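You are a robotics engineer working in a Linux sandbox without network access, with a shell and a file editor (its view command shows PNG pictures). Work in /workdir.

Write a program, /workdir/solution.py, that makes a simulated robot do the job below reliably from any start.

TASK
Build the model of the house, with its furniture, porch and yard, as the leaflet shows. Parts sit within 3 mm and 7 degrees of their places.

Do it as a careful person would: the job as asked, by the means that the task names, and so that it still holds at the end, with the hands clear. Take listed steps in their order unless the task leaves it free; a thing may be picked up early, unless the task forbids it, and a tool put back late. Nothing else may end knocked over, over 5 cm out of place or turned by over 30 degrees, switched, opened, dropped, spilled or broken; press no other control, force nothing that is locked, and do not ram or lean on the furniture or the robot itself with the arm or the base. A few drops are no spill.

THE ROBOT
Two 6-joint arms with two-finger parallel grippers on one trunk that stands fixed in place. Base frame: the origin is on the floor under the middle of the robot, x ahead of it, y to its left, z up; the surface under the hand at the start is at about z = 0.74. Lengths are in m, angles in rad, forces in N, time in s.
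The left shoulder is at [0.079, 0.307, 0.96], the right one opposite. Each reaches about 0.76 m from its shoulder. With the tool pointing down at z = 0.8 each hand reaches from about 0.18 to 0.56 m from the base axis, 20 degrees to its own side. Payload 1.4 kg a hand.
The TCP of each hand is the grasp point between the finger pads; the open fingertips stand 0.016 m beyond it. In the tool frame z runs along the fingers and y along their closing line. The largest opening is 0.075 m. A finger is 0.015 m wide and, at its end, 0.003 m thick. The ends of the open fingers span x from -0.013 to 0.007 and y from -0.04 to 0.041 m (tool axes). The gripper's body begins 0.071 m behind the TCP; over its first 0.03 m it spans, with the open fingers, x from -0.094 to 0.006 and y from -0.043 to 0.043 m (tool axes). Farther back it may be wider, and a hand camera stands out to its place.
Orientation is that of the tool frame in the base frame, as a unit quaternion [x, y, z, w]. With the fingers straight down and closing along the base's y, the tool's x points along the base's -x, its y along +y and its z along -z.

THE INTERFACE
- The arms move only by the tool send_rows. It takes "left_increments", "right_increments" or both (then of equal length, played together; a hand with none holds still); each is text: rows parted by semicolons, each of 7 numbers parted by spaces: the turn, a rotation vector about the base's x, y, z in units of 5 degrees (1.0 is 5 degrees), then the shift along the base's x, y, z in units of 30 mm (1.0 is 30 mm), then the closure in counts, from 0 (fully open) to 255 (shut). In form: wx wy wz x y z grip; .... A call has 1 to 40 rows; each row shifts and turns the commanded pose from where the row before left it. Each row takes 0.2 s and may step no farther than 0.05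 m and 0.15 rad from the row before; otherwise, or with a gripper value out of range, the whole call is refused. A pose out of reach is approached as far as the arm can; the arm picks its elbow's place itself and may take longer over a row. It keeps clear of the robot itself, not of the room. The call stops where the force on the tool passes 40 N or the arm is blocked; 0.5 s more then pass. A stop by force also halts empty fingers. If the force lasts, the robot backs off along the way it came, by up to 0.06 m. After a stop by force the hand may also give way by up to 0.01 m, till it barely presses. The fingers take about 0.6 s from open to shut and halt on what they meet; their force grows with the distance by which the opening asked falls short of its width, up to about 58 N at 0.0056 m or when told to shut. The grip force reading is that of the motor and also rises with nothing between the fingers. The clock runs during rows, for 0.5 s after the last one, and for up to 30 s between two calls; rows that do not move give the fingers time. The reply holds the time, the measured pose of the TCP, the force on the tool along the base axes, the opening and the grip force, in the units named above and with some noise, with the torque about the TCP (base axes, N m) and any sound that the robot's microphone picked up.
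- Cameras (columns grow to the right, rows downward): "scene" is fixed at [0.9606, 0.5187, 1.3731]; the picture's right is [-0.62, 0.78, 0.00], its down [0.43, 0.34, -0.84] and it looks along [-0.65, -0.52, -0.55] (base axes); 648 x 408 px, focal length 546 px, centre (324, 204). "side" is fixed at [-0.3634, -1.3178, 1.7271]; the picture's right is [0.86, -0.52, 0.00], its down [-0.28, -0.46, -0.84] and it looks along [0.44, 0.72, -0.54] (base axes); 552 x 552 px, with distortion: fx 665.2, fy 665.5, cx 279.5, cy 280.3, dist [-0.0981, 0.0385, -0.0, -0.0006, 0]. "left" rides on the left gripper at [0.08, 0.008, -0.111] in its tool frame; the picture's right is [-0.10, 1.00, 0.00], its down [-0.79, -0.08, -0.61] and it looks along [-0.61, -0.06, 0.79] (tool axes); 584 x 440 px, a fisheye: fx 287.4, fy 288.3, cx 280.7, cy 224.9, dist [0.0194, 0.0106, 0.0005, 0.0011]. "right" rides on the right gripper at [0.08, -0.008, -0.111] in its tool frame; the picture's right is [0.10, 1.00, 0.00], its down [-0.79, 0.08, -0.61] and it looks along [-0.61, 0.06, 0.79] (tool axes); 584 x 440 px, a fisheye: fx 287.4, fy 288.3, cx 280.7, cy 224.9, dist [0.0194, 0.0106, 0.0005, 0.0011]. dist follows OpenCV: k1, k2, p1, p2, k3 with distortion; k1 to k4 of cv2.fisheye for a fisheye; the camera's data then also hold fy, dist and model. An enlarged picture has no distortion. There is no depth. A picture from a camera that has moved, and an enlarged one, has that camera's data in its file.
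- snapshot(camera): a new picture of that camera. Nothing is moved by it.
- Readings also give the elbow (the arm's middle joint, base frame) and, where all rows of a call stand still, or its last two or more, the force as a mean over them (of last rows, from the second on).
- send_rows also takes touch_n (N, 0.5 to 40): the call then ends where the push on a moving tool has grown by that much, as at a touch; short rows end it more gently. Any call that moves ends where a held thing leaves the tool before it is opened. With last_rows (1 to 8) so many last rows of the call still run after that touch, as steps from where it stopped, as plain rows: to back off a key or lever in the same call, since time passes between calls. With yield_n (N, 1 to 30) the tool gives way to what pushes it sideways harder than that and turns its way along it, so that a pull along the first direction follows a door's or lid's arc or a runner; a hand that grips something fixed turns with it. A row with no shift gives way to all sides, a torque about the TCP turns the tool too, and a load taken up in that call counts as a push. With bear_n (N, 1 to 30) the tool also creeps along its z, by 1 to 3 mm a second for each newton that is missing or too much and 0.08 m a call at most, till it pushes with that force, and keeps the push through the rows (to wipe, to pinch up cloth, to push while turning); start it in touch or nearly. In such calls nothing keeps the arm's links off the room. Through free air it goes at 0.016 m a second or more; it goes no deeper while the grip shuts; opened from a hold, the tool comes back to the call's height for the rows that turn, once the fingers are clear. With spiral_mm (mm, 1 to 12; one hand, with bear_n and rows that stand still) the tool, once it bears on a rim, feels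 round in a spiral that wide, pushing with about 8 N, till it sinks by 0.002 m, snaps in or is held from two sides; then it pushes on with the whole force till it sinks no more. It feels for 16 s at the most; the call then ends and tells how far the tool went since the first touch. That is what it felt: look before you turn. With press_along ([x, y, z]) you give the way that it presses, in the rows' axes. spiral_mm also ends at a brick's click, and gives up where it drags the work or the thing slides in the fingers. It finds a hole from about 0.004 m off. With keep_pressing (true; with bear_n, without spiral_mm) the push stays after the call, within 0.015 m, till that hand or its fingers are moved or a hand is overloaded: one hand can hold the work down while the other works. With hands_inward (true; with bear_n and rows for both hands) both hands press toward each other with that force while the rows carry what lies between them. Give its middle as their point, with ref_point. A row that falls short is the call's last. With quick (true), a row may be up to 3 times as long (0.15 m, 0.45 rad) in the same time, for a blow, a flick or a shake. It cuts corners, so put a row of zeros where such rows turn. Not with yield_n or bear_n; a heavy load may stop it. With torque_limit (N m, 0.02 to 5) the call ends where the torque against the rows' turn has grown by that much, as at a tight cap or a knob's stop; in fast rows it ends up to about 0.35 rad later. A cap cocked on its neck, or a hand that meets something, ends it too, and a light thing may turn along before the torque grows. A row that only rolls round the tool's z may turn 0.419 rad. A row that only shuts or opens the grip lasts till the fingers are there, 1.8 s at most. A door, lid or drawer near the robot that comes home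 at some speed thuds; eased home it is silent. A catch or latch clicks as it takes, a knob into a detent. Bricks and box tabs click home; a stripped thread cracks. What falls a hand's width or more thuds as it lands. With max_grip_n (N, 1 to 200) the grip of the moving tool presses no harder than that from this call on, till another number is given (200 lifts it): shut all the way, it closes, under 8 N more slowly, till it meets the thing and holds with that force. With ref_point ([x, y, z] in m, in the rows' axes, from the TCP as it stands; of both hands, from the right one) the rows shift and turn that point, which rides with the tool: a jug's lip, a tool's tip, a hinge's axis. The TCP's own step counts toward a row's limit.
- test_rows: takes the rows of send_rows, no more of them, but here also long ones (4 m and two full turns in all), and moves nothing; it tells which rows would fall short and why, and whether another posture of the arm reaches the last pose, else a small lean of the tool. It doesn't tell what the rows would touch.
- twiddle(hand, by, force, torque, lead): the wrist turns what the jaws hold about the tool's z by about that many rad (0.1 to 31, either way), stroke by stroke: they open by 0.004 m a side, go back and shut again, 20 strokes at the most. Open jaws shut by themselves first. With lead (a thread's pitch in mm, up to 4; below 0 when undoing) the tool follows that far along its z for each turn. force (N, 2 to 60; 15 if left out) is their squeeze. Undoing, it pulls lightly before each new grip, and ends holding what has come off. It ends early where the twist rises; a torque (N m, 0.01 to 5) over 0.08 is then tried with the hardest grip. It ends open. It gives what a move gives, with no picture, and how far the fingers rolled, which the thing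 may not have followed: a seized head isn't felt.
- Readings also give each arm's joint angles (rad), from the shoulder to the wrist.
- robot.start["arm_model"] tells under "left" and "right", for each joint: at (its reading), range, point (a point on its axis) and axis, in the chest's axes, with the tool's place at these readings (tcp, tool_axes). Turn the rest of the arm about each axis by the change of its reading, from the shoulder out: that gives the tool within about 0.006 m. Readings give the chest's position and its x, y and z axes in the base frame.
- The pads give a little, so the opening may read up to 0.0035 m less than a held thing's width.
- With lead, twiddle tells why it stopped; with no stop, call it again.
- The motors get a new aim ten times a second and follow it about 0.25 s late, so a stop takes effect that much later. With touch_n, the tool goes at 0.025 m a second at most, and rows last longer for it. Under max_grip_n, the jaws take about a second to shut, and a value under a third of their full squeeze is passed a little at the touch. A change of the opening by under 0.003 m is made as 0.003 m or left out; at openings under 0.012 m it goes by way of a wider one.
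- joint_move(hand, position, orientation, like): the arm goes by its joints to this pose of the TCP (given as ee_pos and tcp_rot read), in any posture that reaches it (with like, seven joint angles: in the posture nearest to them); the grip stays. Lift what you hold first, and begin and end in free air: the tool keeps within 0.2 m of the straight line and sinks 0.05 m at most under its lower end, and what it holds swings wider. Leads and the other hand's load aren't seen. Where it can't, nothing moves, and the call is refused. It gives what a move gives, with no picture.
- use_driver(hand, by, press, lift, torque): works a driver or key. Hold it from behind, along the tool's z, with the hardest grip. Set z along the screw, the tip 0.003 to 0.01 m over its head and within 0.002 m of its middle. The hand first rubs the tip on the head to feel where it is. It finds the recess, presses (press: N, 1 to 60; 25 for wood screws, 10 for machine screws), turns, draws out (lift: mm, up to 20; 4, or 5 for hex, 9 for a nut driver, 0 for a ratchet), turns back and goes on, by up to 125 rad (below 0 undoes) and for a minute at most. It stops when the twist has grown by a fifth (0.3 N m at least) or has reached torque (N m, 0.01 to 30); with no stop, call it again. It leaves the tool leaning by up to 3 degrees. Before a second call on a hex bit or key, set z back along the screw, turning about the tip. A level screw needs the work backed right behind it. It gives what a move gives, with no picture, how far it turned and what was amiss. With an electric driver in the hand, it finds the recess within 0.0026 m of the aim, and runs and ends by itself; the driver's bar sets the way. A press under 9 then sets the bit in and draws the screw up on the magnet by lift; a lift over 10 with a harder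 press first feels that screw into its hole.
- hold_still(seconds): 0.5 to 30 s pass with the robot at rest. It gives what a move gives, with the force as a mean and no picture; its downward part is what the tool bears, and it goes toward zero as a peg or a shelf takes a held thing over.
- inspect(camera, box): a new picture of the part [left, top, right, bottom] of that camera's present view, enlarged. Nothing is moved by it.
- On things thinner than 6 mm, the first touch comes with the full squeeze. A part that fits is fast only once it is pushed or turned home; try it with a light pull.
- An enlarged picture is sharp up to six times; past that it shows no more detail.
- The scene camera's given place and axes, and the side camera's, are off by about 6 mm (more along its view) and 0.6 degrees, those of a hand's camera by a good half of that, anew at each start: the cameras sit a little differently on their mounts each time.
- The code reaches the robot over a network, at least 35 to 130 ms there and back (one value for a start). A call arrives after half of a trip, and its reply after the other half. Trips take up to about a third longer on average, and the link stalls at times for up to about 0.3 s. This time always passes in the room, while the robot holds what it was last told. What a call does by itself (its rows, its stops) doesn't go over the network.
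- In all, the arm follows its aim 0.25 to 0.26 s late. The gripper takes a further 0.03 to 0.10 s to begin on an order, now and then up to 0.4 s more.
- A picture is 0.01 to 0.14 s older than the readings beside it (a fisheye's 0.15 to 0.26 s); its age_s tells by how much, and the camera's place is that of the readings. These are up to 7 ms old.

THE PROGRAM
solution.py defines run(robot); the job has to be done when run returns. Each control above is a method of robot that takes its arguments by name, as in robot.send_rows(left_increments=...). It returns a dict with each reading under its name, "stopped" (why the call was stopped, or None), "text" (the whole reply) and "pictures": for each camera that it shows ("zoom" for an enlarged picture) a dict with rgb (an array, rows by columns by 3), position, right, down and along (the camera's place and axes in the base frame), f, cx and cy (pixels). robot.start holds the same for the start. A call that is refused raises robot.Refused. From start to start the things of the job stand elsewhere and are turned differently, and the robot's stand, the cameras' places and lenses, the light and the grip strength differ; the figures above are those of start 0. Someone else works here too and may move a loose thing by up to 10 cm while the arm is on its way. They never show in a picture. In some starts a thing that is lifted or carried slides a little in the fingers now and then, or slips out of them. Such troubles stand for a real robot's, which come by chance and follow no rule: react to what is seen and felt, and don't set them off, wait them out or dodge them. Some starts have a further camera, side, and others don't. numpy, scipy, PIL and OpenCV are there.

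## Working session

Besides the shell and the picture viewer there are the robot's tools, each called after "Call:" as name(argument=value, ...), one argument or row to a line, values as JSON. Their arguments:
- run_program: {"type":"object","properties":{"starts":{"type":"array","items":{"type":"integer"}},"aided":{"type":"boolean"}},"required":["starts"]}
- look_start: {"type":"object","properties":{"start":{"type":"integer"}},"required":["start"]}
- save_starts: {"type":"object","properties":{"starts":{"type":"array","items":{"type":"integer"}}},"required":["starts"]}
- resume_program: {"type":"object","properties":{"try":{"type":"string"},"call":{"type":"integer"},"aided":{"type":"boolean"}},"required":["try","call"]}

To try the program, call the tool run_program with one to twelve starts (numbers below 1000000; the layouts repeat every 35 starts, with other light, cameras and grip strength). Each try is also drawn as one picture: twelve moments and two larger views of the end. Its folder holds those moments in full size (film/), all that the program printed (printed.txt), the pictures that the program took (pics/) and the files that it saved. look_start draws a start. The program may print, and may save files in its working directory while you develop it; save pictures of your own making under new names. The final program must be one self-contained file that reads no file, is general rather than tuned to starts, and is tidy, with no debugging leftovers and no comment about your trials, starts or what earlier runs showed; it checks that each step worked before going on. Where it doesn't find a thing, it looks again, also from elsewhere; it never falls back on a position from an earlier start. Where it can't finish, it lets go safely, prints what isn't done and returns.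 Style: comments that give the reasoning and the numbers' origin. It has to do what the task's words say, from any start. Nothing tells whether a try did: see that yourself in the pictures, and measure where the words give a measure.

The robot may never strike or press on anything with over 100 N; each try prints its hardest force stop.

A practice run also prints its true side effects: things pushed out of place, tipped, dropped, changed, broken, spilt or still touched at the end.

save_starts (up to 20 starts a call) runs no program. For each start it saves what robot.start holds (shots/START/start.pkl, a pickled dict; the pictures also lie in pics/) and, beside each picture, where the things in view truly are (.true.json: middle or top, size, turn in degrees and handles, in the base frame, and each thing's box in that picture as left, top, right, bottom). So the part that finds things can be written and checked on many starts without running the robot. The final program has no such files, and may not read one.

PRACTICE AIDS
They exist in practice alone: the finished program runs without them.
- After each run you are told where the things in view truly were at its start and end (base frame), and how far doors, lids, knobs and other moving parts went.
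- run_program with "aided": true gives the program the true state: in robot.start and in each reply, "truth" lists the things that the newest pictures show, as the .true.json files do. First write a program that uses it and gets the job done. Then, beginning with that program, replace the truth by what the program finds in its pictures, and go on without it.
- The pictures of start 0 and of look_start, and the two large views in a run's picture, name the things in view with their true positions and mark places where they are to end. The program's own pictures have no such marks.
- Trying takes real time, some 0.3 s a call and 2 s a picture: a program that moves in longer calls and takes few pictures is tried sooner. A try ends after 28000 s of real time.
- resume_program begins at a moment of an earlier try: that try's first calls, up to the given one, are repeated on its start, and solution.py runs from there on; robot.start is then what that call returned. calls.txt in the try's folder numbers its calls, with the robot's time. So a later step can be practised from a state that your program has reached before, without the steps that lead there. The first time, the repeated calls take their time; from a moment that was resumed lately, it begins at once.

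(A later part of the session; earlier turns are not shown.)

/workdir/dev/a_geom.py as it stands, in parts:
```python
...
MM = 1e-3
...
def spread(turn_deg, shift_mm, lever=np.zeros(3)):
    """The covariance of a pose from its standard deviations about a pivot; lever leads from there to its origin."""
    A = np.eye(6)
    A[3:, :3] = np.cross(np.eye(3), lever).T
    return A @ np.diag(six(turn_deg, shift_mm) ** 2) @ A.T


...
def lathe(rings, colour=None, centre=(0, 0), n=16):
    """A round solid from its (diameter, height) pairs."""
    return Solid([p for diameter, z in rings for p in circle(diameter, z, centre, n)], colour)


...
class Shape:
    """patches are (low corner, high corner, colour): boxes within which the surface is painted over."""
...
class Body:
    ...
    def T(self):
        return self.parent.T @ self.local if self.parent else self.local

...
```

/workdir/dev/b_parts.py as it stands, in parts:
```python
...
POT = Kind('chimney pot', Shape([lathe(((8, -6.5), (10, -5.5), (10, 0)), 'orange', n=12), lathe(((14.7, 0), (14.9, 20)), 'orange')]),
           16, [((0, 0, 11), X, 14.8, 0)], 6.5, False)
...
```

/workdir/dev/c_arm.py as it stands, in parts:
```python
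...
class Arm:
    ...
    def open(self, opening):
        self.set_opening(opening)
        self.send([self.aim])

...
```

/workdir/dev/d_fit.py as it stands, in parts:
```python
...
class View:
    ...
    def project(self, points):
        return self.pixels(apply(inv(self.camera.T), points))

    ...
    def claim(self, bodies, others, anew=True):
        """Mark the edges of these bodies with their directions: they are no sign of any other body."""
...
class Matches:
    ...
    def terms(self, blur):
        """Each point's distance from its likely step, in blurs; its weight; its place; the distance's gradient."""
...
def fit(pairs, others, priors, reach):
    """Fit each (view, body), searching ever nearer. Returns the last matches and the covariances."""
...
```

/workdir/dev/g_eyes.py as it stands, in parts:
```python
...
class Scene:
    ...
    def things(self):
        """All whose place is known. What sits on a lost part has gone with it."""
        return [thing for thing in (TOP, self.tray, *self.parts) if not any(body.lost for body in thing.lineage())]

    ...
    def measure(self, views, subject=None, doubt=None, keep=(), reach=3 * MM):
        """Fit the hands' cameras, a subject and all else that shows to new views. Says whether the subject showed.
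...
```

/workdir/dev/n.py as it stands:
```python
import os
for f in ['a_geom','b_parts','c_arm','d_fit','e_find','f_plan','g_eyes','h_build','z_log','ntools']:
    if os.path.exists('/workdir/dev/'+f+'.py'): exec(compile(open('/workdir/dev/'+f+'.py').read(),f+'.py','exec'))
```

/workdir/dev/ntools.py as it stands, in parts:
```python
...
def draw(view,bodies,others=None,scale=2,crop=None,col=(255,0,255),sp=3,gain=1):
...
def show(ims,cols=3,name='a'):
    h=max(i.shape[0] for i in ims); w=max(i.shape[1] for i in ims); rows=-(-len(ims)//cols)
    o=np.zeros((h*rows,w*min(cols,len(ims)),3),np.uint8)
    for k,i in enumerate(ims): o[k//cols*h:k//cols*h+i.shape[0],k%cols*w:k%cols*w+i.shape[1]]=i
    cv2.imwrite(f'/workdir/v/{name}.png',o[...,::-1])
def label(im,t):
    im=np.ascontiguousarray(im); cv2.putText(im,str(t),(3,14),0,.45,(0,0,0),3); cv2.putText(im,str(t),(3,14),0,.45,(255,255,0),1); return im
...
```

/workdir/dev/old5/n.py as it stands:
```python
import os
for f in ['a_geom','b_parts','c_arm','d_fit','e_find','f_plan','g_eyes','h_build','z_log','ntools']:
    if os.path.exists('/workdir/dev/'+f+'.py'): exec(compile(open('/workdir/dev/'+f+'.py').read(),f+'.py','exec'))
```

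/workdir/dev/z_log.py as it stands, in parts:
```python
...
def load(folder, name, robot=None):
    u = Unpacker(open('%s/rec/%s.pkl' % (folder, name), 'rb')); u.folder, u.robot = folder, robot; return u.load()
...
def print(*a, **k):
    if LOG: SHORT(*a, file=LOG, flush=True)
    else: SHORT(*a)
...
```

View /workdir/v/a.png

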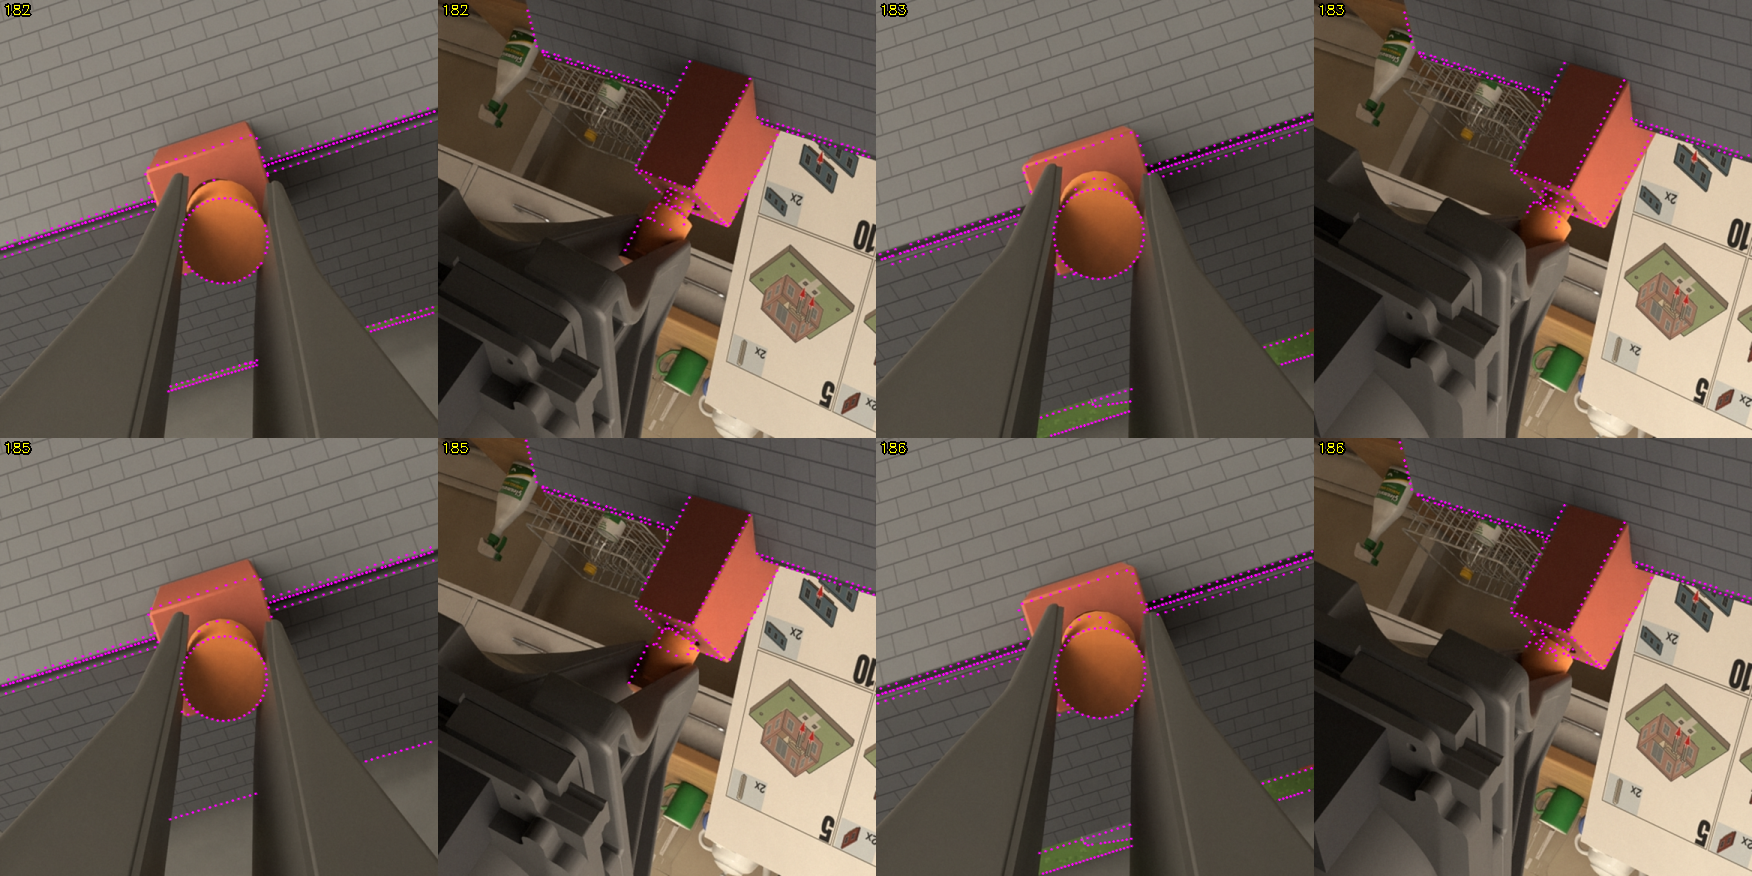

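```bash
cd /workdir/dev; cat > c3.py <<'E'
exec(open('n.py').read())
# zoomed overlay round the subject: c3.py RUN m...
F=glob.glob('/workdir/runs/%s*'%sys.argv[1])[0]; ims=[]; R=int(os.environ.get('R',80)); S=float(os.environ.get('S',2.5))
for n in sys.argv[2:]:
    sc,a=load(F,'m%03d'%int(n)); sc.measure(*a); p=a[1]
    for v in a[0]:
        px=v.project(p.T[:3,3][None])[0]; crop=(px[0]-R,px[1]-R,px[0]+R,px[1]+R)
        ims.append(label(draw(v,sc.things[1:],sc.things,scale=S,sp=4,crop=crop,gain=1.3,col=(0,255,255)),n))
        if os.environ.get('RAW'): ims.append(draw(v,[],scale=S,crop=crop,gain=1.3))
show(ims,int(os.environ.get('C',4)))
E
RAW=1 python3 c3.py 027_start49 182 185 189 | tail -3
```

```text
  m2 c0 p[-1, -1] ok 1.1s lawn_base 0.40/45 chimney_p 0.61/72 | cam[-0.25  0.02  0.01  0.2  -0.09 -1.05] cam[-0.03 -0.05  0.02  0.09  0.12  0.26] chimney_p[ -0.69 -15.61  -0.42  -6.24  -0.19  -0.07]
   locate 0.04 -> 0.71 [ 0.26 -0.5  -0.43 -2.13  1.16  1.29]
  m3 c0 p[-1, -1] ok 0.6s chimney_p 0.67/43 | cam[-0.02  0.18  0.2  -0.97  1.1  -0.74] cam[ 0.01 -0.04  0.05  0.    0.11  0.15] chimney_p[-0.19  0.09  0.02  0.23 -0.41 -0.23]
```

View /workdir/v/a.png

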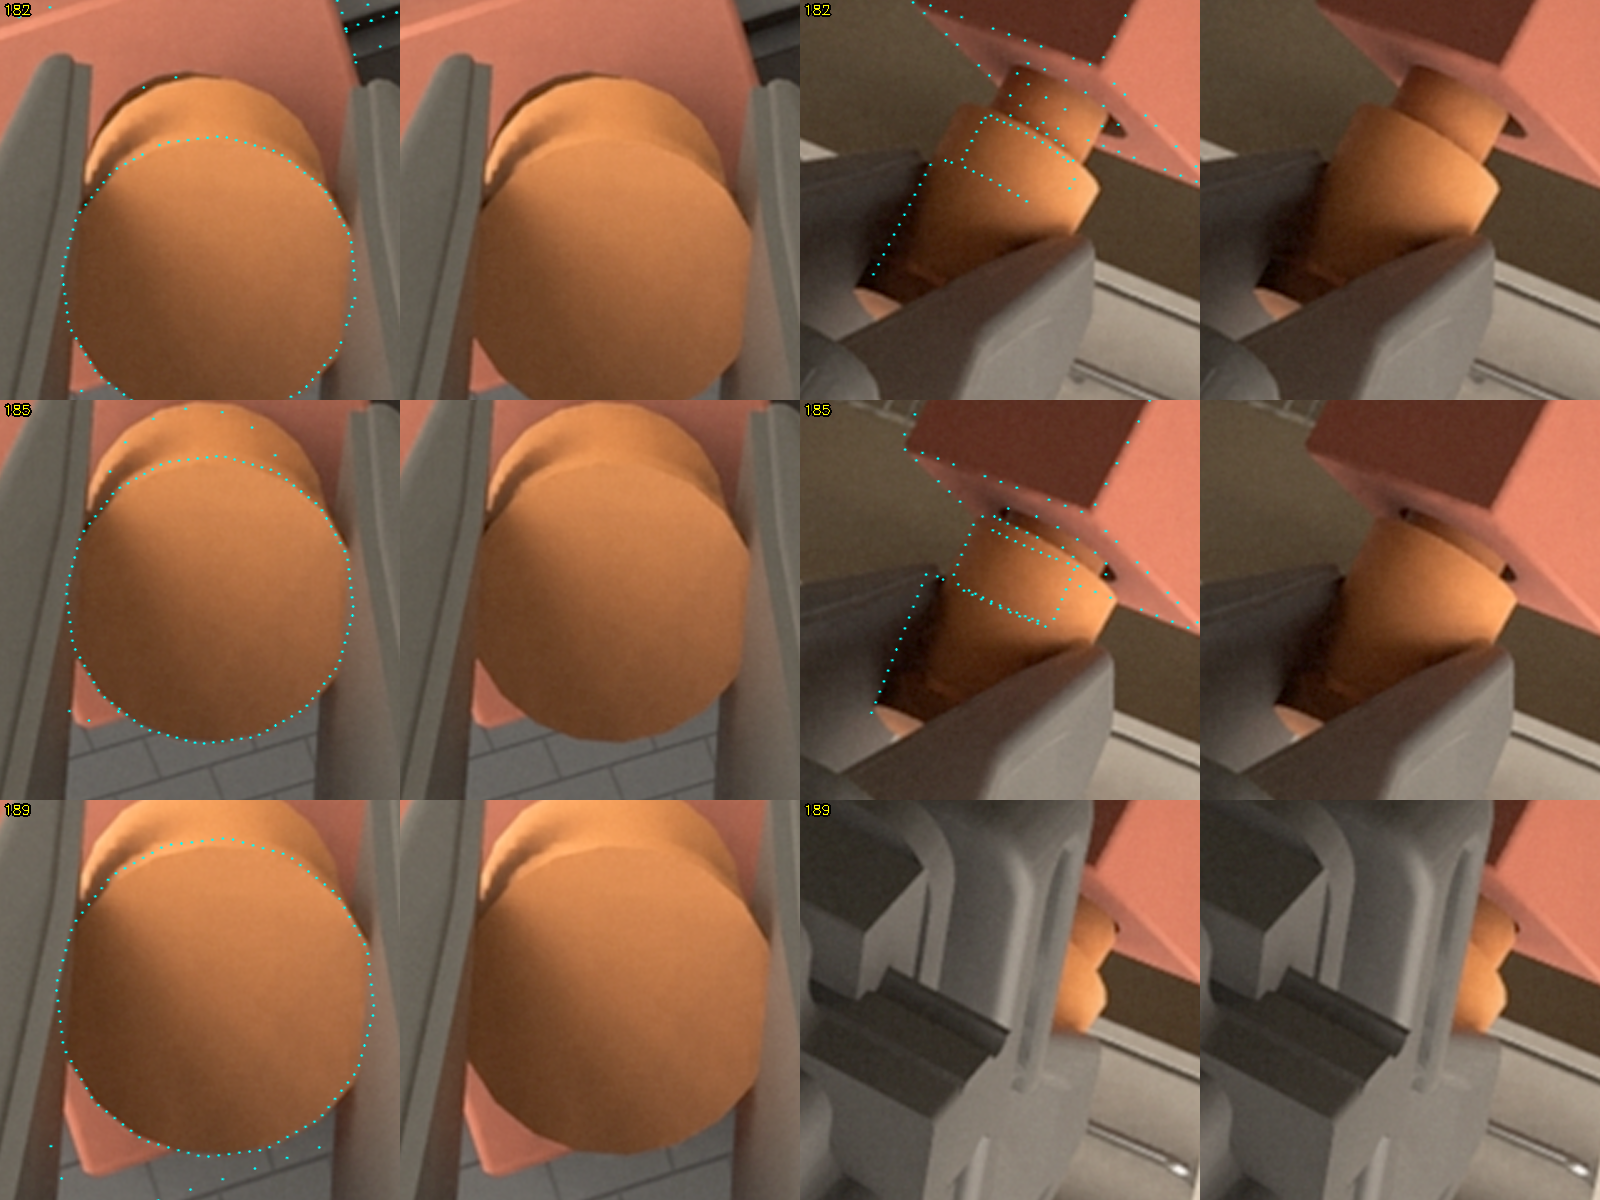

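```bash
cd /workdir/dev; cat d_fit.py
```

```text
# ----------------------------------------------------------------------------------------------
# Measuring: the edges of known shapes are fitted to the pictures. Cameras and things are
# adjusted together, so what counts (a part against its hole) doesn't rest on the arm's readings.
# ----------------------------------------------------------------------------------------------

# A body's support, the share of its edges that are found, is about 0.7 where it is and 0.25 where it isn't.
PLAIN, SHOWN, UNTOLD, GONE = 0.62, 0.47, 0.42, 0.31
FAINT = {SOFA: 0.41}  # in place of SHOWN: it has rounded edges, and much the colour of the table


def direction(steps):
    """Which of eight directions these steps in a picture have."""
    return np.round(np.arctan2(steps[..., 1], steps[..., 0]) * 8 / np.pi).astype(int) % 8


class View:
    """A picture, the Body that stands for its camera (x right, y down, z along), and what blocks it."""

    def __init__(self, picture, camera, blockers=()):
        self.camera, self.blockers = camera, list(blockers)
        self.rgb = np.asarray(picture['rgb'])
        self.size = np.array(self.rgb.shape[1::-1])
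        self.f = np.array([picture['f'], picture.get('fy', picture['f'])], float)
        self.centre = np.array([picture['cx'], picture['cy']], float) - 0.5
        self.lens, self.dist = picture.get('model'), picture.get('dist')
        self.claim([], [])

    def image(self):
        return cv2.GaussianBlur(self.rgb.astype(np.float32), (0, 0), 0.8)

    @property
    def eye(self):
        return self.camera.T[:3, 3]

    def pixels(self, rays):
        """Directions in the camera's axes to pixels."""
        x, y, z = np.moveaxis(rays, -1, 0)
        if self.lens == 'fisheye':
            r = np.sqrt(x * x + y * y) + 1e-12
            a = np.arctan2(r, z)
            gain = a / r * np.polyval([*self.dist[::-1], 1], a * a)
            x, y = x * gain, y * gain
        else:
            x, y = x / np.maximum(z, 1e-6), y / np.maximum(z, 1e-6)
            if self.lens:
                k1, k2, p1, p2, k3 = self.dist
                r2 = np.minimum(x * x + y * y, 1.0)
                gain = 1 + r2 * (k1 + r2 * (k2 + r2 * k3))
                x, y = x * gain + 2 * p1 * x * y + p2 * (r2 + 2 * x * x), y * gain + p1 * (r2 + 2 * y * y) + 2 * p2 * x * y
        return np.stack([x * self.f[0] + self.centre[0], y * self.f[1] + self.centre[1]], -1)

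    def project(self, points):
        return self.pixels(apply(inv(self.camera.T), points))

    def rays(self, pixels):
        """Pixels to unit directions in the base frame."""
        xy = (pixels - self.centre) / self.f
        if self.lens == 'fisheye':
            a = r = length(xy)[..., None] + 1e-12
            for _ in range(5):
                a = r / np.polyval([*self.dist[::-1], 1], a * a)
            local = np.concatenate([xy / r * np.sin(a), np.cos(a)], -1)
        else:
            local = np.concatenate([xy, np.ones_like(xy[..., :1])], -1)
            for _ in range(4 if self.lens else 0):
                local[..., :2] += (pixels - self.pixels(local)) / self.f
        return unit(local) @ self.camera.T[:3, :3].T

    def inside(self, pixels, margin=2):
        u, v = np.moveaxis(pixels, -1, 0)
        ok = (u >= margin) & (v >= margin) & (u <= self.size[0] - 1 - margin) & (v <= self.size[1] - 1 - margin)
        if self.lens == 'fisheye':  # its corners are black beyond about 315 px
            ok &= (u - self.centre[0]) ** 2 + (v - self.centre[1]) ** 2 < 305 ** 2
        return ok

    def frame(self, points, border):
        """The square to enlarge so as to show these points, or None if the whole picture does as well."""
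        pixels = self.project(points)
        low, high = pixels.min(0), pixels.max(0)
        side = max((high - low).max() + 2 * border * self.f[0] / length(points - self.eye).mean(), self.size[0] / 6)
        corner = np.clip((low + high - side) / 2, 0, self.size - side)
        return [int(v) for v in (*corner, *(corner + side))] if side < 0.7 * self.size[1] else None

    def sample(self, pixels):
        flat = pixels.reshape(len(pixels), -1, 2).astype(np.float32)
        colours = cv2.remap(self.image, flat, None, cv2.INTER_LINEAR, borderMode=cv2.BORDER_REPLICATE)
        return colours.reshape(*pixels.shape[:-1], 3)

    def depth(self, rays, others):
        """How far these rays get before they meet the other bodies or the robot."""
        return cast([*others, *self.blockers], self.eye, rays)

    def shows(self, points, others):
        ok = self.inside(self.project(points))
        sight = points[ok] - self.eye
        ok[ok] = self.depth(unit(sight), others) > length(sight) - 0.3 * MM
        return ok

    def edges_of(self, body, others, spacing=6):
        """The edge points of a body that this view should show, every so many pixels, and the steps between them."""
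        eye = apply(inv(body.T), self.eye)
        pixel = max(length(eye - body.shape.middle), 0.08) / self.f[0]
        spacing = max(spacing * pixel, 0.5 * MM, body.shape.radius / 60)
        points, along = body.shape.seen_edges(eye, spacing)
        ok = self.shows(apply(body.T, points), [other for other in others if other is not body])
        return points[ok], along[ok] * spacing

    def claim(self, bodies, others, anew=True):
        """Mark the edges of these bodies with their directions: they are no sign of any other body."""
        if anew:
            self.claimers, self.claims = [], np.zeros(self.size[::-1], np.uint8)
        for body in bodies:
            self.claimers.append(body)
            points, steps = self.edges_of(body, others)
            ends = self.project(apply(body.T, np.stack([points - 0.7 * steps, points + 0.7 * steps], 1)))
            width = int(max(4, 1.1 * MM * self.f[0] / length(body.middle - self.eye)))
            directions = direction(ends[:, 1] - ends[:, 0])
            for k in np.unique(directions):
                cv2.polylines(self.claims, list(np.int32(16 * ends[directions == k])), False, int(k) + 1, width, shift=4)

    def claimed(self, pixels, directions):
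        u, v = np.moveaxis((pixels + 0.5).clip(0, self.size - 1).astype(int), -1, 0)
        marks = self.claims[v, u]
        return (marks > 0) & ((marks - directions) % 8 <= 2)


class Matches:
    """For each visible edge point of a body, the strongest steps of colour within reach across it."""

    def __init__(self, view, body, others, reach, spacing=6):
        self.view, self.body = view, body
        self.points, along = view.edges_of(body, others, spacing)
        self.count = len(self.points)
        if not self.count:
            return
        T = inv(view.camera.T) @ body.T
        sight = apply(T, self.points)
        ray = unit(sight)
        self.across = unit(np.cross(ray, along @ T[:3, :3].T))
        # Pixels per radian across the edge, so that all below is in pixels for any lens.
        place = view.pixels(ray)
        tangent = unit(view.pixels(ray + 1e-4 * np.cross(self.across, ray)) - place)
        normal = np.c_[-tangent[:, 1], tangent[:, 0]]
        self.scale = ((view.pixels(ray + 1e-4 * self.across) - place) * normal).sum(1) / 1e-4
        self.density = np.abs(self.scale) / length(sight)  # pixels per metre
        span, side = (int(np.clip(np.ceil(size * np.median(self.density)), *limits)) for size, limits in ((reach, (3, 60)), (MM, (2, 9))))
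        grid = (place[:, None, None] + np.arange(-span - side, span + side + 1)[:, None, None] * normal[:, None, None]
                + np.array([-2, 0, 2])[:, None] * tangent[:, None, None])
        profile = view.sample(grid).mean(2)

        def steps(over, shift=0):
            before, here, after = (profile[:, side + shift + k:][:, :2 * span + 1] for k in (-over, 0, over))
            # Steps in dark places count for more, as they do for the eye.
            return length(after - before) / np.sqrt((here.mean(2) + 40) / 160)

        left, mid, right = (steps(1, shift) / 2 for shift in (-1, 0, 1))
        # The mortar lines make steps too, but a millimetre off them both sides are alike.
        peak = np.where((mid > left) & (mid >= right), np.minimum(mid, steps(side) / 4), 0)
        if body not in view.claimers:
            claimed = view.claimed(grid[:, side:-side, 1], direction(tangent)[:, None])
            peak[claimed] = 0
            self.count -= claimed[:, span].sum()
        best = np.argsort(-peak, axis=1)[:, :4 + span // 12]
        left, mid, right, peak = (np.take_along_axis(v, best, 1) for v in (left, mid, right, peak))
        self.offsets = best - span + 0.5 * (left - right) / np.minimum(left - 2 * mid + right, -1e-6)
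        self.strength = peak ** 2 / (peak ** 2 + 8.0 ** 2) * (peak / (peak.max(1, keepdims=True) + 1e-6)) ** 0.7

    def terms(self, blur):
        """Each point's distance from its likely step, in blurs; its weight; its place; the distance's gradient."""
        camera = self.view.camera.T
        world = apply(self.body.T, self.points)
        sight = world - camera[..., None, :3, 3]
        blur = np.maximum(blur * self.density, 1.0)
        normal = self.across @ camera[..., :3, :3].swapaxes(-1, -2) * (self.scale / length(sight) / blur)[..., None]
        gap = (sight * normal).sum(-1)[..., None] - self.offsets / blur[:, None]
        share = self.strength * np.exp(-0.5 * gap ** 2)
        total = share.sum(-1)
        return (share * gap).sum(-1) / (total + 1e-9), total / (total + 0.2), world, normal

    def support(self):
        """How many of the edge points have a clear step right on them."""
        return min(self.terms(0.4 * MM)[1].sum(), self.count) if self.count else 0.0


def adjust(matches, priors, blurs):
    """Gauss-Newton over the bodies in priors, {body: (pose, covariance)} in their parents' frames.

    Returns their new covariances.
    """
    slot = {body: slice(6 * i, 6 * i + 6) for i, body in enumerate(priors)}
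    for blur in blurs:
        H, g = np.zeros((6 * len(slot),) * 2), np.zeros(6 * len(slot))
        for body, (T, covariance) in priors.items():
            H[slot[body], slot[body]] = np.linalg.inv(covariance)
            g[slot[body]] = np.linalg.solve(covariance, difference(body.local, T))
        frames = {body: (body.T[:3, 3], body.parent.T[:3, :3] if body.parent else np.eye(3)) for body in slot}
        for m in matches:
            residual, weight, world, normal = m.terms(blur)
            # A point is good to half a blur. Neighbours share their errors, so no more than 60 count.
            w = 2 * np.sqrt(weight * min(1, 60 / m.count))
            J = np.zeros((len(world), len(g)))
            for sign, moved in ((1, m.body), (-1, m.view.camera)):
                for body in frames.keys() & moved.lineage():
                    origin, axes = frames[body]
                    J[:, slot[body]] += np.c_[np.cross(world - origin, normal) @ axes, normal @ axes] * (sign * w[:, None])
            H += J.T @ J
            g += J.T @ (residual * w)
        step = -np.linalg.solve(H, g)
        for body in slot:
            body.local = nudged(body.local, step[slot[body]])
    covariance = np.linalg.inv(H)
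    return {body: covariance[slot[body], slot[body]] for body in slot}


def fit(pairs, others, priors, reach):
    """Fit each (view, body), searching ever nearer. Returns the last matches and the covariances."""
    for reach in np.geomspace(reach, 1.2 * MM, max(2, int(np.log2(reach / (0.6 * MM)) + 0.7))):
        matches = [m for m in (Matches(view, body, others, reach) for view, body in pairs) if m.count > 3]
        pairs = [(m.view, m.body) for m in matches]
        covariances = adjust(matches, priors, np.geomspace(reach / 2, reach / 5, 4))
    return matches, covariances


def support(matches, body=None):
    """The share of the edge points (of this body) that were found. A mere handful leaves it untold."""
    own = [m for m in matches if body in (None, m.body)]
    return (sum(m.support() for m in own) + 20 * UNTOLD) / (sum(m.count for m in own) + 20)


def distinct(shape, poses, apart, count):
    """The first so many poses that differ from all before them by more than apart."""
    corners = apply(poses, np.array([shape.low, shape.high, (shape.low[0], shape.high[1], shape.low[2])]))
    kept, free = [], np.ones(len(poses), bool)
    while free.any() and len(kept) < count:
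        kept.append(free.argmax())
        free &= length(corners - corners[kept[-1]]).max(1) > apart
    return poses[kept]


def best_fit(pairs, others, body, covariance):
    """Fit a body that may be off by this much, or, if it doesn't show plainly there, by more. Its support.

    Parallel edges leave false fits beside the true one, so the fits start from the likeliest of many poses.
    """
    shape, T, results = body.shape, body.local, []
    for doubt in (covariance, 6 * covariance):
        body.local, poses = T, scattered(T, doubt, 1000)
        reach = max(5 * MM, np.percentile(length(apply(poses, shape.corners) - apply(T, shape.corners)).max(1), 80))
        matches = [m for m in (Matches(view, seen, others, reach, 14) for view, seen in pairs) if m.count > 3]
        for blur, count in ((reach / 6, 50), (reach / 10, 5)):
            body.local = poses
            votes = sum((m.terms(blur)[1].sum(-1) for m in matches), np.zeros(len(poses)))
            best = distinct(shape, poses[np.argsort(-votes)], 2 * MM, count)
            poses = np.concatenate([scattered(start, doubt / 12, 14) for start in best])
        for body.local, reach in ((T, 1.2 * MM), *((start, 2.5 * MM) for start in (T, *best))):
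            shown = support(fit(pairs, others, {body: (T, doubt)}, reach)[0])
            # Of two fits that show about equally well, the nearer one is the likelier.
            off = difference(body.local, T)
            results.append((shown - 0.02 * np.sqrt(off @ np.linalg.solve(covariance, off)), shown, body.local))
        _, shown, body.local = max(results, key=lambda result: result[0])
        if shown > PLAIN:
            break
    return shown
```

```bash
cd /workdir/dev; cat > c4.py <<'E'
import re,glob,collections,sys,numpy as np
D=collections.defaultdict(list)
for f in sorted(sum([glob.glob('/workdir/runs/%s*/log.txt'%r) for r in sys.argv[1:]],[])):
    first=False
    for l in open(f):
        if l.startswith(' TAKE'): fresh=True
        if l.startswith(' PUT'): first=fresh; fresh=False
        m=re.match(r'\s+m(\d+) c(\d+) p.*?(\w+) (\d\.\d\d)/(\d+) \|.* (\w+)\[([^\]]*)\]\s*(DOUBT.*)?$',l)
        if m and first:
            first=False
            D[m[6]].append((np.array(m[7].split(),float),f.split('/')[3],m[1],float(m[4]),int(m[5])))
np.set_printoptions(precision=1,suppress=True,linewidth=200)
for k,v in D.items():
    a=np.array([x[0] for x in v])[:,[1,3,5]]
    print(k,len(v),'median',np.median(a,0),'mad',1.48*np.median(np.abs(a-np.median(a,0)),0))
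    if k=='chimney_p':
        for x in v: print('     ',x[0][[1,3,5]],*x[1:])
    else:
        for x in v:
            if abs(x[0][1])>5 or np.hypot(x[0][3],x[0][5])>4: print('     ',x[0][[1,3,5]],*x[1:])
E
python3 c4.py 025 026 027
```

```text
sofa 35 median [ 0.1  0.1 -0.9] mad [1.8 1.  0.9]
      [23.8  4.3 -5.3] 025_start20 48 0.5 495
      [3.1 2.8 7.1] 026_start3 37 0.6 446
      [-5.6 -1.1  2. ] 026_start3 41 0.63 520
      [ 0.9 -2.3 -3.3] 027_start58 39 0.57 627
table 42 median [-0.3  0.  -0.1] mad [0.7 1.  0.8]
      [-0.3  3.8  3.5] 025_start11 44 0.71 392
doorway_w 26 median [ 0.1 -0.3  0.9] mad [0.2 0.7 0.4]
      [-0.8 -0.   5.2] 025_start11 49 0.73 767
      [-0.8 -1.9  5.8] 026_start3 55 0.73 359
long_bric 26 median [-0.2 -0.7  1.2] mad [0.4 1.  0.9]
      [-0.8 -4.2  1.8] 025_start13 52 0.75 428
      [3.  3.4 7.1] 026_start3 60 0.75 445
      [-0.8 -0.   7.9] 027_start47 55 0.75 446
short_bri 51 median [ 0.  -0.4  0.7] mad [0.1 0.6 0.4]
      [-0.7  3.1  7.4] 025_start11 60 0.73 446
      [ 0.6  0.5 12.1] 025_start2 94 0.77 452
      [4.2 5.4 3. ] 025_start5 64 0.77 455
      [2.9 4.1 2.9] 027_start44 67 0.74 471
column 50 median [-0.4 -0.9  0.2] mad [0.7 1.1 0.7]
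porch_roo 24 median [ 0.1  0.2 -0.6] mad [0.4 1.  0.7]
sign 22 median [ 0.1 -0.3 -0.5] mad [0.7 0.7 0.4]
tree 44 median [-0.3 -0.8  0. ] mad [0.4 0.4 0.7]
upper_flo 24 median [ 0.  -0.2 -0.3] mad [0.1 0.4 0.3]
      [-0.3  1.4  6.3] 027_start44 117 0.75 869
bed 35 median [ 1.3 -0.1 -0.5] mad [2.1 0.7 1. ]
      [-2.3 -3.  -5.5] 026_start28 130 0.65 327
long_blue 43 median [-0.1 -0.5  0.5] mad [0.1 0.4 0.6]
      [1.1 2.4 4.7] 026_start7 140 0.74 668
      [-0.3  1.3  6.9] 027_start47 134 0.75 390
short_blu 43 median [ 0.  -0.3  0.4] mad [0.1 0.4 0.4]
      [0.6 1.2 4.4] 026_start7 158 0.76 385
roof 22 median [-0.1 -0.2 -0.2] mad [0.1 0.3 0.2]
chimney_p 20 median [-0.2 -0.4  0.8] mad [2.2 1.6 1.3]
      [-1.1  0.4  1.6] 025_start13 183 0.68 165
      [ 0.9 -0.4  1.4] 025_start2 200 0.67 164
      [-3.4 -1.5  1. ] 025_start4 184 0.65 106
      [ 6.5  3.3 -0. ] 025_start5 190 0.68 205
      [ 4.4  0.6 -0.4] 026_start10 203 0.66 182
      [-0.9  0.5  0.7] 026_start15 203 0.67 176
      [-0.1 -1.   1.7] 026_start28 186 0.66 166
      [-1.5 -1.3 -0.2] 026_start3 195 0.66 169
      [-4.8 -0.3 -0.1] 026_start35 175 0.67 167
      [-0.9 -1.9  1.4] 026_start55 178 0.69 126
      [-3.5 -1.6  0.8] 026_start7 189 0.65 129
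      [ 1.8 -0.9  0.9] 026_start89 184 0.66 169
      [ 0.5 -2.4  2. ] 027_start36 181 0.67 158
      [ 1.5 -0.4  0.7] 027_start44 181 0.66 171
      [-0.3 -1.9  1.7] 027_start47 176 0.66 129
      [-1.2  3.1 -4.6] 027_start49 181 0.59 77
      [ 2.3  4.5 -4.5] 027_start49 280 0.64 89
      [ 1.5 -1.5  1.8] 027_start58 193 0.66 158
      [ 5.1  1.1 -0.7] 027_start68 215 0.54 208
      [-0.9 -0.2  0.5] 027_start76 176 0.66 169
cam 2 median [ 0.1 -0.3  0.2] mad [0.1 0.4 0.1]
```

```bash
cd /workdir/dev; RAW=1 R=110 S=1.8 python3 c3.py 027_start36 181 182 183 | tail -3; cp ../v/a.png ../v/b.png; grep -n "def lathe" -A8 a_geom.py; grep -n "class Shape" -A95 a_geom.py
```

```text
  m1 c0 p[-1, -1] ok 0.6s chimney_p 0.67/158 | cam[-0.04 -0.03  0.02  0.13 -0.4   0.29] cam[-0.07  0.03 -0.22 -0.97  0.33  0.41] chimney_p[ 0.81  0.58 -0.34 -2.44 -0.09  2.06]
  m2 c0 p[-1, -1] ok 0.6s chimney_p 0.66/158 | cam[ 0.02 -0.04  0.07 -0.04 -0.24  0.45] cam[-0.01 -0.   -0.08 -0.24  0.2   0.02] chimney_p[ 0.47 -0.3  -0.25 -0.11 -0.07  0.03]
  m3 c0 p[-1, -1] ok 0.4s chimney_p 0.70/107 | cam[-0.04 -0.04  0.01  0.21 -0.3  -0.13] cam[-0.06  0.01 -0.03 -0.24  0.3   0.33] chimney_p[ 0.34 -2.11 -0.13 -0.4  -0.01 -0.25]
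160:def lathe(rings, colour=None, centre=(0, 0), n=16):
161-    """A round solid from its (diameter, height) pairs."""
162-    return Solid([p for diameter, z in rings for p in circle(diameter, z, centre, n)], colour)
163-
164-
165-def outline(points, normal=Z, closed=True):
166-    """Painted lines or the rim of a hole, on a face with this normal."""
167-    points = np.array(points, float) * MM
168-    ends = zip(points, np.roll(points, -1, 0)) if closed else itertools.pairwise(points)
172:class Shape:
173-    """patches are (low corner, high corner, colour): boxes within which the surface is painted over."""
174-
175-    def __init__(self, solids, lines=(), patches=()):
176-        self.solids, self.patches = solids, patches
177-        self.corners = np.vstack([s.corners for s in solids])
178-        self.low, self.high = self.corners.min(0), self.corners.max(0)
179-        self.middle = (self.low + self.high) / 2
180-        self.radius = length(self.corners - self.middle).max()
181-        self.planes = np.vstack([s.planes for s in solids])
182-        self.first = np.cumsum([0] + [len(s.planes) for s in solids[:-1]])
183-        edges = [e for s in solids for e in s.edges]
184-        self.edges = np.array(edges + list(lines))
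185-        self.painted = np.arange(len(self.edges)) >= len(edges)
186-
187-    def distance(self, points):
188-        """Signed distance of points; beyond corners it is on the small, safe side."""
189-        heights = self.planes[:, :3] @ points.T + self.planes[:, 3:]
190-        return np.min([part.max(0) for part in np.split(heights, self.first[1:])], 0)
191-
192-    def cast(self, origin, rays):
193-        """Where origin + t * ray first meets the shape: t, or inf for a miss."""
194-        slope = rays @ self.planes[:, :3].T
195-        slope[np.abs(slope) < 1e-12] = 1e-12
196-        t = -(self.planes[:, :3] @ origin + self.planes[:, 3]) / slope
197-        enter = np.maximum.reduceat(np.where(slope < 0, t, -np.inf), self.first, axis=1)
198-        leave = np.minimum.reduceat(np.where(slope > 0, t, np.inf), self.first, axis=1)
199-        return np.where((enter > leave) | (enter < 0), np.inf, enter).min(1)
200-
201-    def colours(self, points):
202-        """The name of the colour at each of these points of the surface."""
203-        heights = np.maximum.reduceat(points @ self.planes[:, :3].T + self.planes[:, 3], self.first, axis=1)
204-        names = np.array([s.colour for s in self.solids], object)[np.abs(heights).argmin(1)]
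205-        for low, high, colour in self.patches:
206-            names[np.all((points / MM > low) & (points / MM < high), 1)] = colour
207-        return names
208-
209-    @functools.cache
210-    def edge_samples(self, spacing):
211-        """Points along the edges: place, direction, and the normals of the two faces that meet there."""
212-        a, b = self.edges[:, 0], self.edges[:, 1]
213-        count = np.round(length(b - a) / spacing).astype(int).clip(length(b - a) > 0.3 * spacing, None)
214-        which = np.repeat(np.arange(len(a)), count)
215-        along = np.concatenate([(np.arange(n) + 0.5) / max(n, 1) for n in count])
216-        points = a[which] + along[:, None] * (b - a)[which]
217-        n1, n2, painted = self.edges[which, 2], self.edges[which, 3], self.painted[which]
218-        keep, normals = np.ones(len(points), bool), []
219-        for n, m in ((n1, n2), (n2, n1)):
220-            beyond, off = 0.2 * MM * unit(m - n * (m * n).sum(1, keepdims=True)), 0.05 * MM * n
221-            # Where two solids join flush there is no edge to be seen: the face runs on beyond it.
222-            keep &= (self.distance(points + beyond - off) > 0) | (self.distance(points + beyond + off) < 0)
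223-            # A face that is covered by another solid leaves the edge a mere line on the other face.
224-            normals.append(np.where(self.distance(points - beyond + off)[:, None] < 0, m, n))
225-        keep |= painted | (self.colours(points + 0.1 * MM * n1) != self.colours(points - 0.1 * MM * (n1 + n2)))
226-        return tuple(v[keep] for v in (points, unit(b - a)[which], *normals))
227-
228-    def seen_edges(self, eye, spacing):
229-        """The edge points that show from eye, were nothing in the way: place and direction; a foreshortened edge has fewer."""
230-        points, along, n1, n2 = self.edge_samples(2.0 ** np.round(np.log2(spacing)))
231-        sight = unit(eye - points)
232-        c1, c2 = (n1 * sight).sum(1), (n2 * sight).sum(1)
233-        shortening = length(np.cross(along, sight))
234-        # The facets of a round body show only as its outline. Lines on a face that is seen edge-on can't be told apart.
235-        facets = (1 * DEG < angle(n1, n2)) & (angle(n1, n2) < 37 * DEG)
236-        ok = np.where(facets, c1 * c2 < 0, np.maximum(c1, c2) > 0.15) & (shortening > 0.25)
237-        ok &= np.diff(np.floor(np.cumsum(shortening)), prepend=0) > 0
238-        ok[ok] = self.cast(eye, -sight[ok]) > length(eye - points[ok]) - 0.3 * MM
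239-        return points[ok], along[ok] / shortening[ok, None]
240-
241-    @functools.cached_property
242-    def core(self):
243-        """Points inside it, leaving out a peg below its origin, for holes aren't modelled."""
244-        points = RANDOM.uniform(self.low, self.high, (600, 3))
245-        return points[(self.distance(points) < 0) & (points[:, 2] > min(0, self.high[2] - 5 * MM))]
246-
247-    @functools.cache
248-    def skin(self, spacing):
249-        """The corners, and points all over the surface."""
250-        points = []
251-        for a, b, c in np.vstack([s.triangles for s in self.solids]):
252-            n = int(np.ceil(2 * max(length(e) for e in (b - a, c - a, c - b)) / spacing))
253-            i, j = np.nonzero(np.add.outer(np.arange(n + 1), np.arange(n + 1)) <= n)
254-            points.append(a + np.outer(i / n, b - a) + np.outer(j / n, c - a))
255-        points = np.vstack([self.corners] + points)
256-        points = points[self.distance(points) > -0.1 * MM]
257-        # Of each cell the point is kept that stands out most.
258-        points = points[np.argsort(-length(points - self.middle))]
259-        return points[np.unique(np.floor((points - self.middle) / spacing), axis=0, return_index=True)[1]]
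260-
261-
262-class Body:
263-    """Something with a pose: a part, a fixture, a hand or a camera. It rides on its parent, if any."""
264-    lost = False  # whether it isn't known where it is
265-
266-    def __init__(self, shape, local, parent=None):
267-        self.shape, self.local, self.parent = shape, local, parent
```

View /workdir/v/b.png

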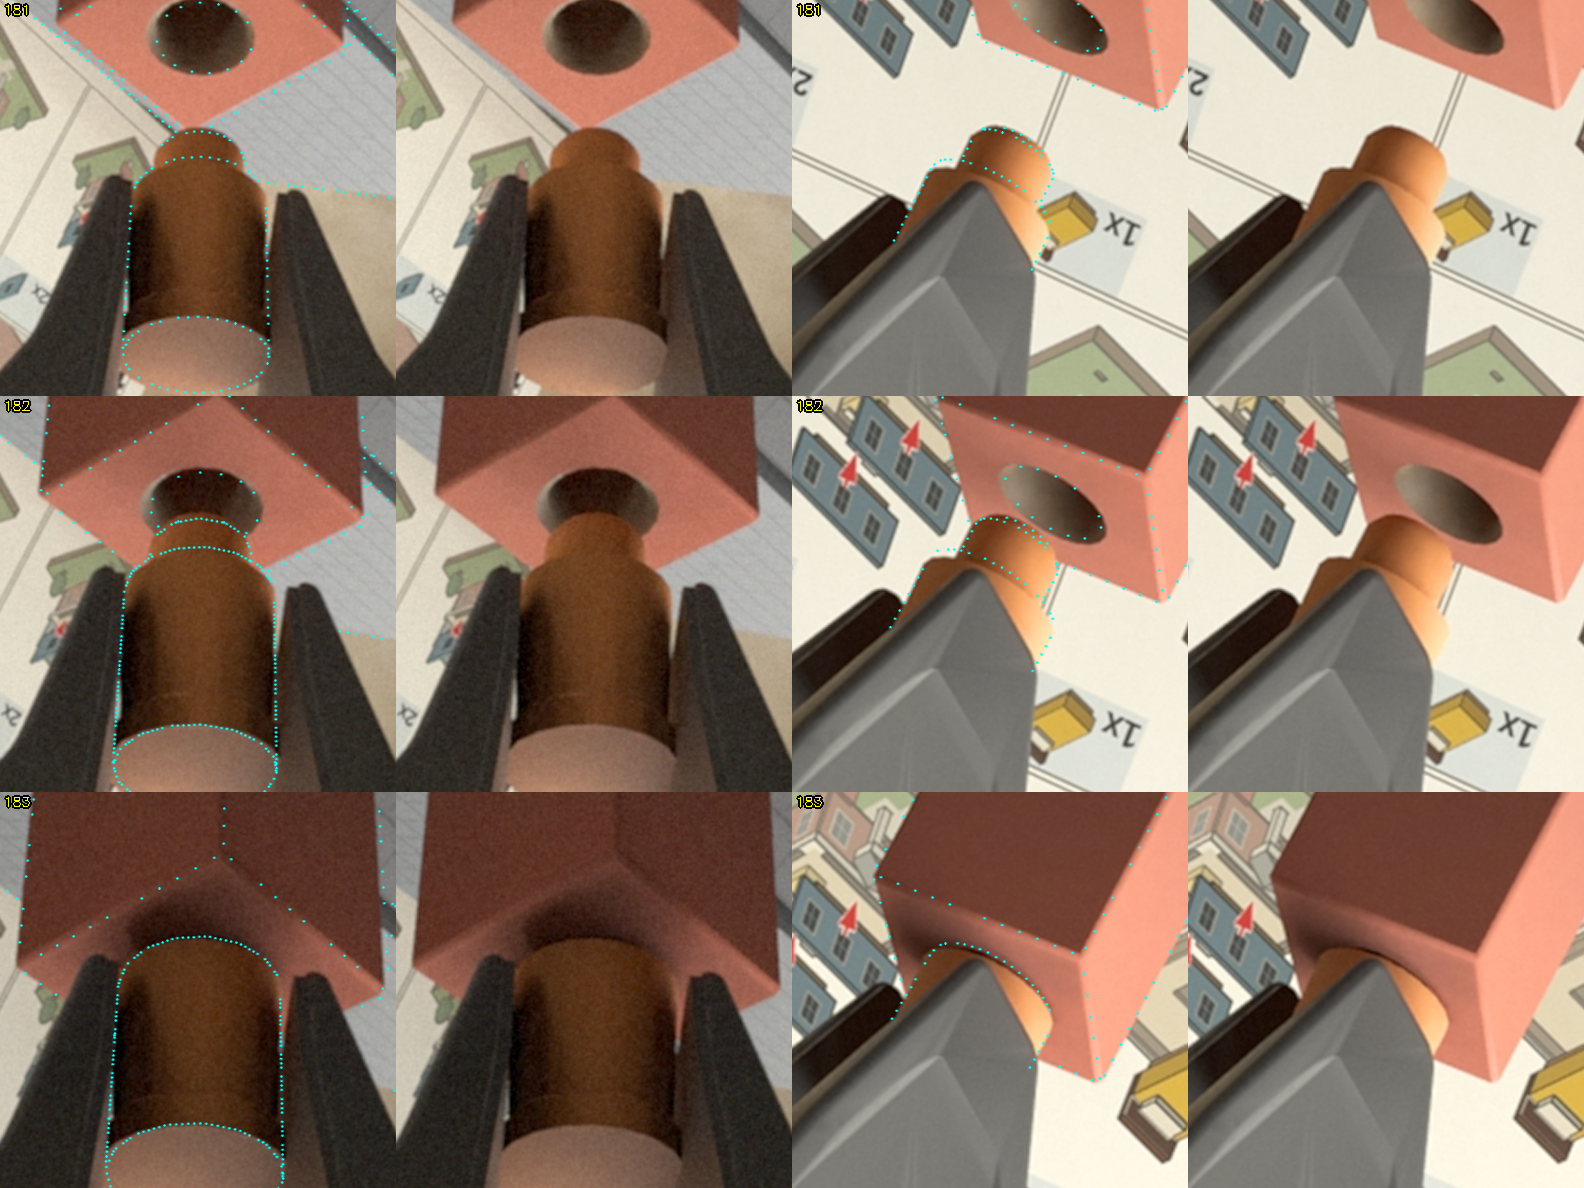

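```bash
cd /workdir/dev; cat > c5.py <<'E'
exec(open('n.py').read())
import re
cases=[]
for F in sorted(glob.glob('/workdir/runs/02[67]*')):
    if not os.path.exists(F+'/log.txt') or 'start49' in F: continue
    ns=[int(m[1]) for l in open(F+'/log.txt') for m in [re.match(r'\s+m(\d+) c\d+ p\[\d+, \d+\] ok.*chimney_p 0.\d\d/\d\d\d \|',l)] if m][:1]
    for n in ns:
        sc,a=load(F,'m%03d'%n)
        if not hasattr(sc,'overview'): sc.overview=None
        sc.measure(*a); cases.append((sc,a[0],a[1],a[1].local))
print(len(cases))
def shape(p):
    peg_l,peg_d,d0,d1,dc,hc,h=p
    return Shape([lathe(((peg_d-2,-peg_l),(peg_d,1-peg_l),(peg_d,0)),'orange',n=12),lathe(((d0,0),(d1,h-hc)),'orange'),lathe(((dc,h-hc),(dc,h)),'orange')])
def score(sh):
    tot=cnt=0
    for sc,views,part,local in cases:
        part.shape=sh; part.local=local
        for v in views: v.claim([],[])
        ms=fit([(v,part) for v in views],sc.things,{part:(local,spread((.4,3,.4),(2,.5,2)))},2*MM)[0]
        tot+=sum(m.terms(.25*MM)[1].sum()*60/max(m.count,60) for m in ms); cnt+=sum(min(m.count,60) for m in ms)
    return tot/cnt
print('old',score(POT.shape))
p=np.array([7.3,10,14.7,14.7,15.4,3.5,19.5]); best=score(shape(p)); print(p,best)
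for step in (.5,.3,.3,.15):
    for i in range(len(p)):
        for s in (-1,1):
            moved=False
            while True:
                q=p.copy(); q[i]+=s*step; v=score(shape(q))
                if v>best: p,best,moved=q,v,True
                else: break
            if moved: break
    print(step,p,best,flush=True)
E
timeout 550 python3 c5.py | grep -v '^  '
```

```text
14
old 0.5886004691474056
[ 7.3 10.  14.7 14.7 15.4  3.5 19.5] 0.6305973103839424
0.5 [ 7.3 10.  14.7 14.2 15.9  3.5 19.5] 0.6384596686853128
0.3 [ 7.3 10.  14.7 14.5 15.9  3.2 19.2] 0.6408229908432931
0.3 [ 7.6  9.7 14.7 13.9 15.9  3.2 19.2] 0.644008798999249
0.15 [ 7.6   9.85 15.   13.75 15.9   3.2  19.2 ] 0.6470380155129822
```

```bash
cd /workdir/dev; mkdir -p old9; cp [a-h]_*.py z_*.py old9/; cat ed.py; grep -c fixed ../runs/027*/log.txt; ./lg 027_start68 0 2000 'fixed' | head -20; ./lg 027_start49 927 951 'fixed|^  m|rel' | cut -c1-200
```

```text
def sub(f,a,b,n=1):
    s=open(f).read(); assert s.count(a)>=1,(f,a); assert n==0 or s.count(a)==1,(f,a,s.count(a)); open(f,'w').write(s.replace(a,b))
def between(f,a,b,new):
    s=open(f).read(); i=s.index(a); j=s.index(b,i+1) if b else len(s); open(f,'w').write(s[:i]+new+s[j:])
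../runs/027_start36/log.txt:0
../runs/027_start44/log.txt:0
../runs/027_start47/log.txt:0
../runs/027_start49/log.txt:6
../runs/027_start51/log.txt:4
../runs/027_start58/log.txt:0
../runs/027_start68/log.txt:44
../runs/027_start76/log.txt:0
   fixed 0.73 [-0.1 1 -0.1 12.5 -1.6 -17.1]
   fixed 0.73 [0 0 0 0 -0.1 -0.7]
   fixed 0.73 [-0.1 0.2 0.1 1.3 1.5 -2.7]
   fixed 0.73 [0 0 0 0 0 -0]
   fixed 0.73 [-0.1 0.2 0.1 1.4 2 -3.8]
   fixed 0.73 [0 0 0 -0.1 0 -0.1]
   fixed 0.73 [0 0.2 0.1 1.7 0.8 -2.2]
   fixed 0.73 [0 0 0 0 0 -0]
   fixed 0.73 [-0.1 0.1 0.2 0.4 3.2 -3.2]
   fixed 0.73 [0 0 0 0 0 -0.1]
   fixed 0.72 [0.1 0.2 0.1 3.3 -0.8 -1.4]
   fixed 0.72 [0 0 0 0 0 -0]
   fixed 0.73 [-0.1 0.1 0.1 0.6 2.1 -3.1]
   fixed 0.73 [0 0 0 -0.1 0.1 -0.1]
   fixed 0.73 [0 0.2 0.1 2.3 0.1 -2.4]
   fixed 0.73 [0 0 0 0 0 -0.1]
   fixed 0.73 [-0.1 0.2 0.2 0.8 2.8 -3.4]
   fixed 0.73 [0 0 0 0 0 -0.1]
   fixed 0.72 [0.1 0 0.1 -1 -2.3 -1.3]
   fixed 0.72 [0 0 0 0 0 -0.1]
   fixed 0.68 [0.7 0.1 0 0.5 -6.5 -3.9]
   fixed 0.68 [0.2 0 0 0.5 -2.2 0.4]
  m190 c937 p[302, 303, 304] ok 0.9s chimney_p 0.63/188 | cam[-0.2 -0.1 0.1 0.3 0.4 -0.5] cam[0 -0.1 0.1 0.4 0.5 1.8] cam[0.1 0.4 -0.1 4.3 -2.7 -3.1] chimney_p[0 17.1 0.3 -1.2 -0.3 10.6]
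     rel [0.2 -17.1 -0.6 3 -0.3 12.6]
   fixed 0.69 [0.3 -0.1 0 -0.9 -3.4 0.9]
   fixed 0.69 [0.2 -0.1 0 -1 -1.9 1.8]
  m191 c942 p[305, 306, 307] ok 0.6s chimney_p 0.63/182 | cam[0 0 0 0 -0.1 0 ] cam[0 0 0 0.1 0.2 0.6] cam[0.2 -0.1 0 -0.3 -2.8 1.8] chimney_p[-0.3 3 -0.1 0.6 0 0.1]
     rel [-0.8 -3.1 0.2 0.4 -0.6 10.9]
   fixed 0.68 [0.1 -0.1 0 -1.5 -0.9 2.6]
   fixed 0.69 [0.1 -0.1 0 -1.8 -1.6 2.4]
  m192 c946 p[308, 309, 310] ok 0.7s chimney_p 0.63/161 | cam[-0.1 0 0 0 -0.2 -0.1] cam[0 0 0 0 0.3 0.8] cam[0.3 -0.4 0 -3.5 -3.4 4.7] chimney_p[0 -0.1 -0.1 0.1 -0.1 -0.2]
     rel [0.1 0.1 0.1 0.5 0.5 2.6]
  m193 c951 p[311, 312] ok 0.4s chimney_p 0.56/118 | cam[-0.1 0 0 0.4 -0.7 -1.6] cam[0.1 0 0 -0.1 0.3 0.7] chimney_p[-4 -0.5 -3.9 -0.5 -2.2 -0.2]
     rel [-0.5 4 -4.2 -2.1 0.8 -0.4]
```

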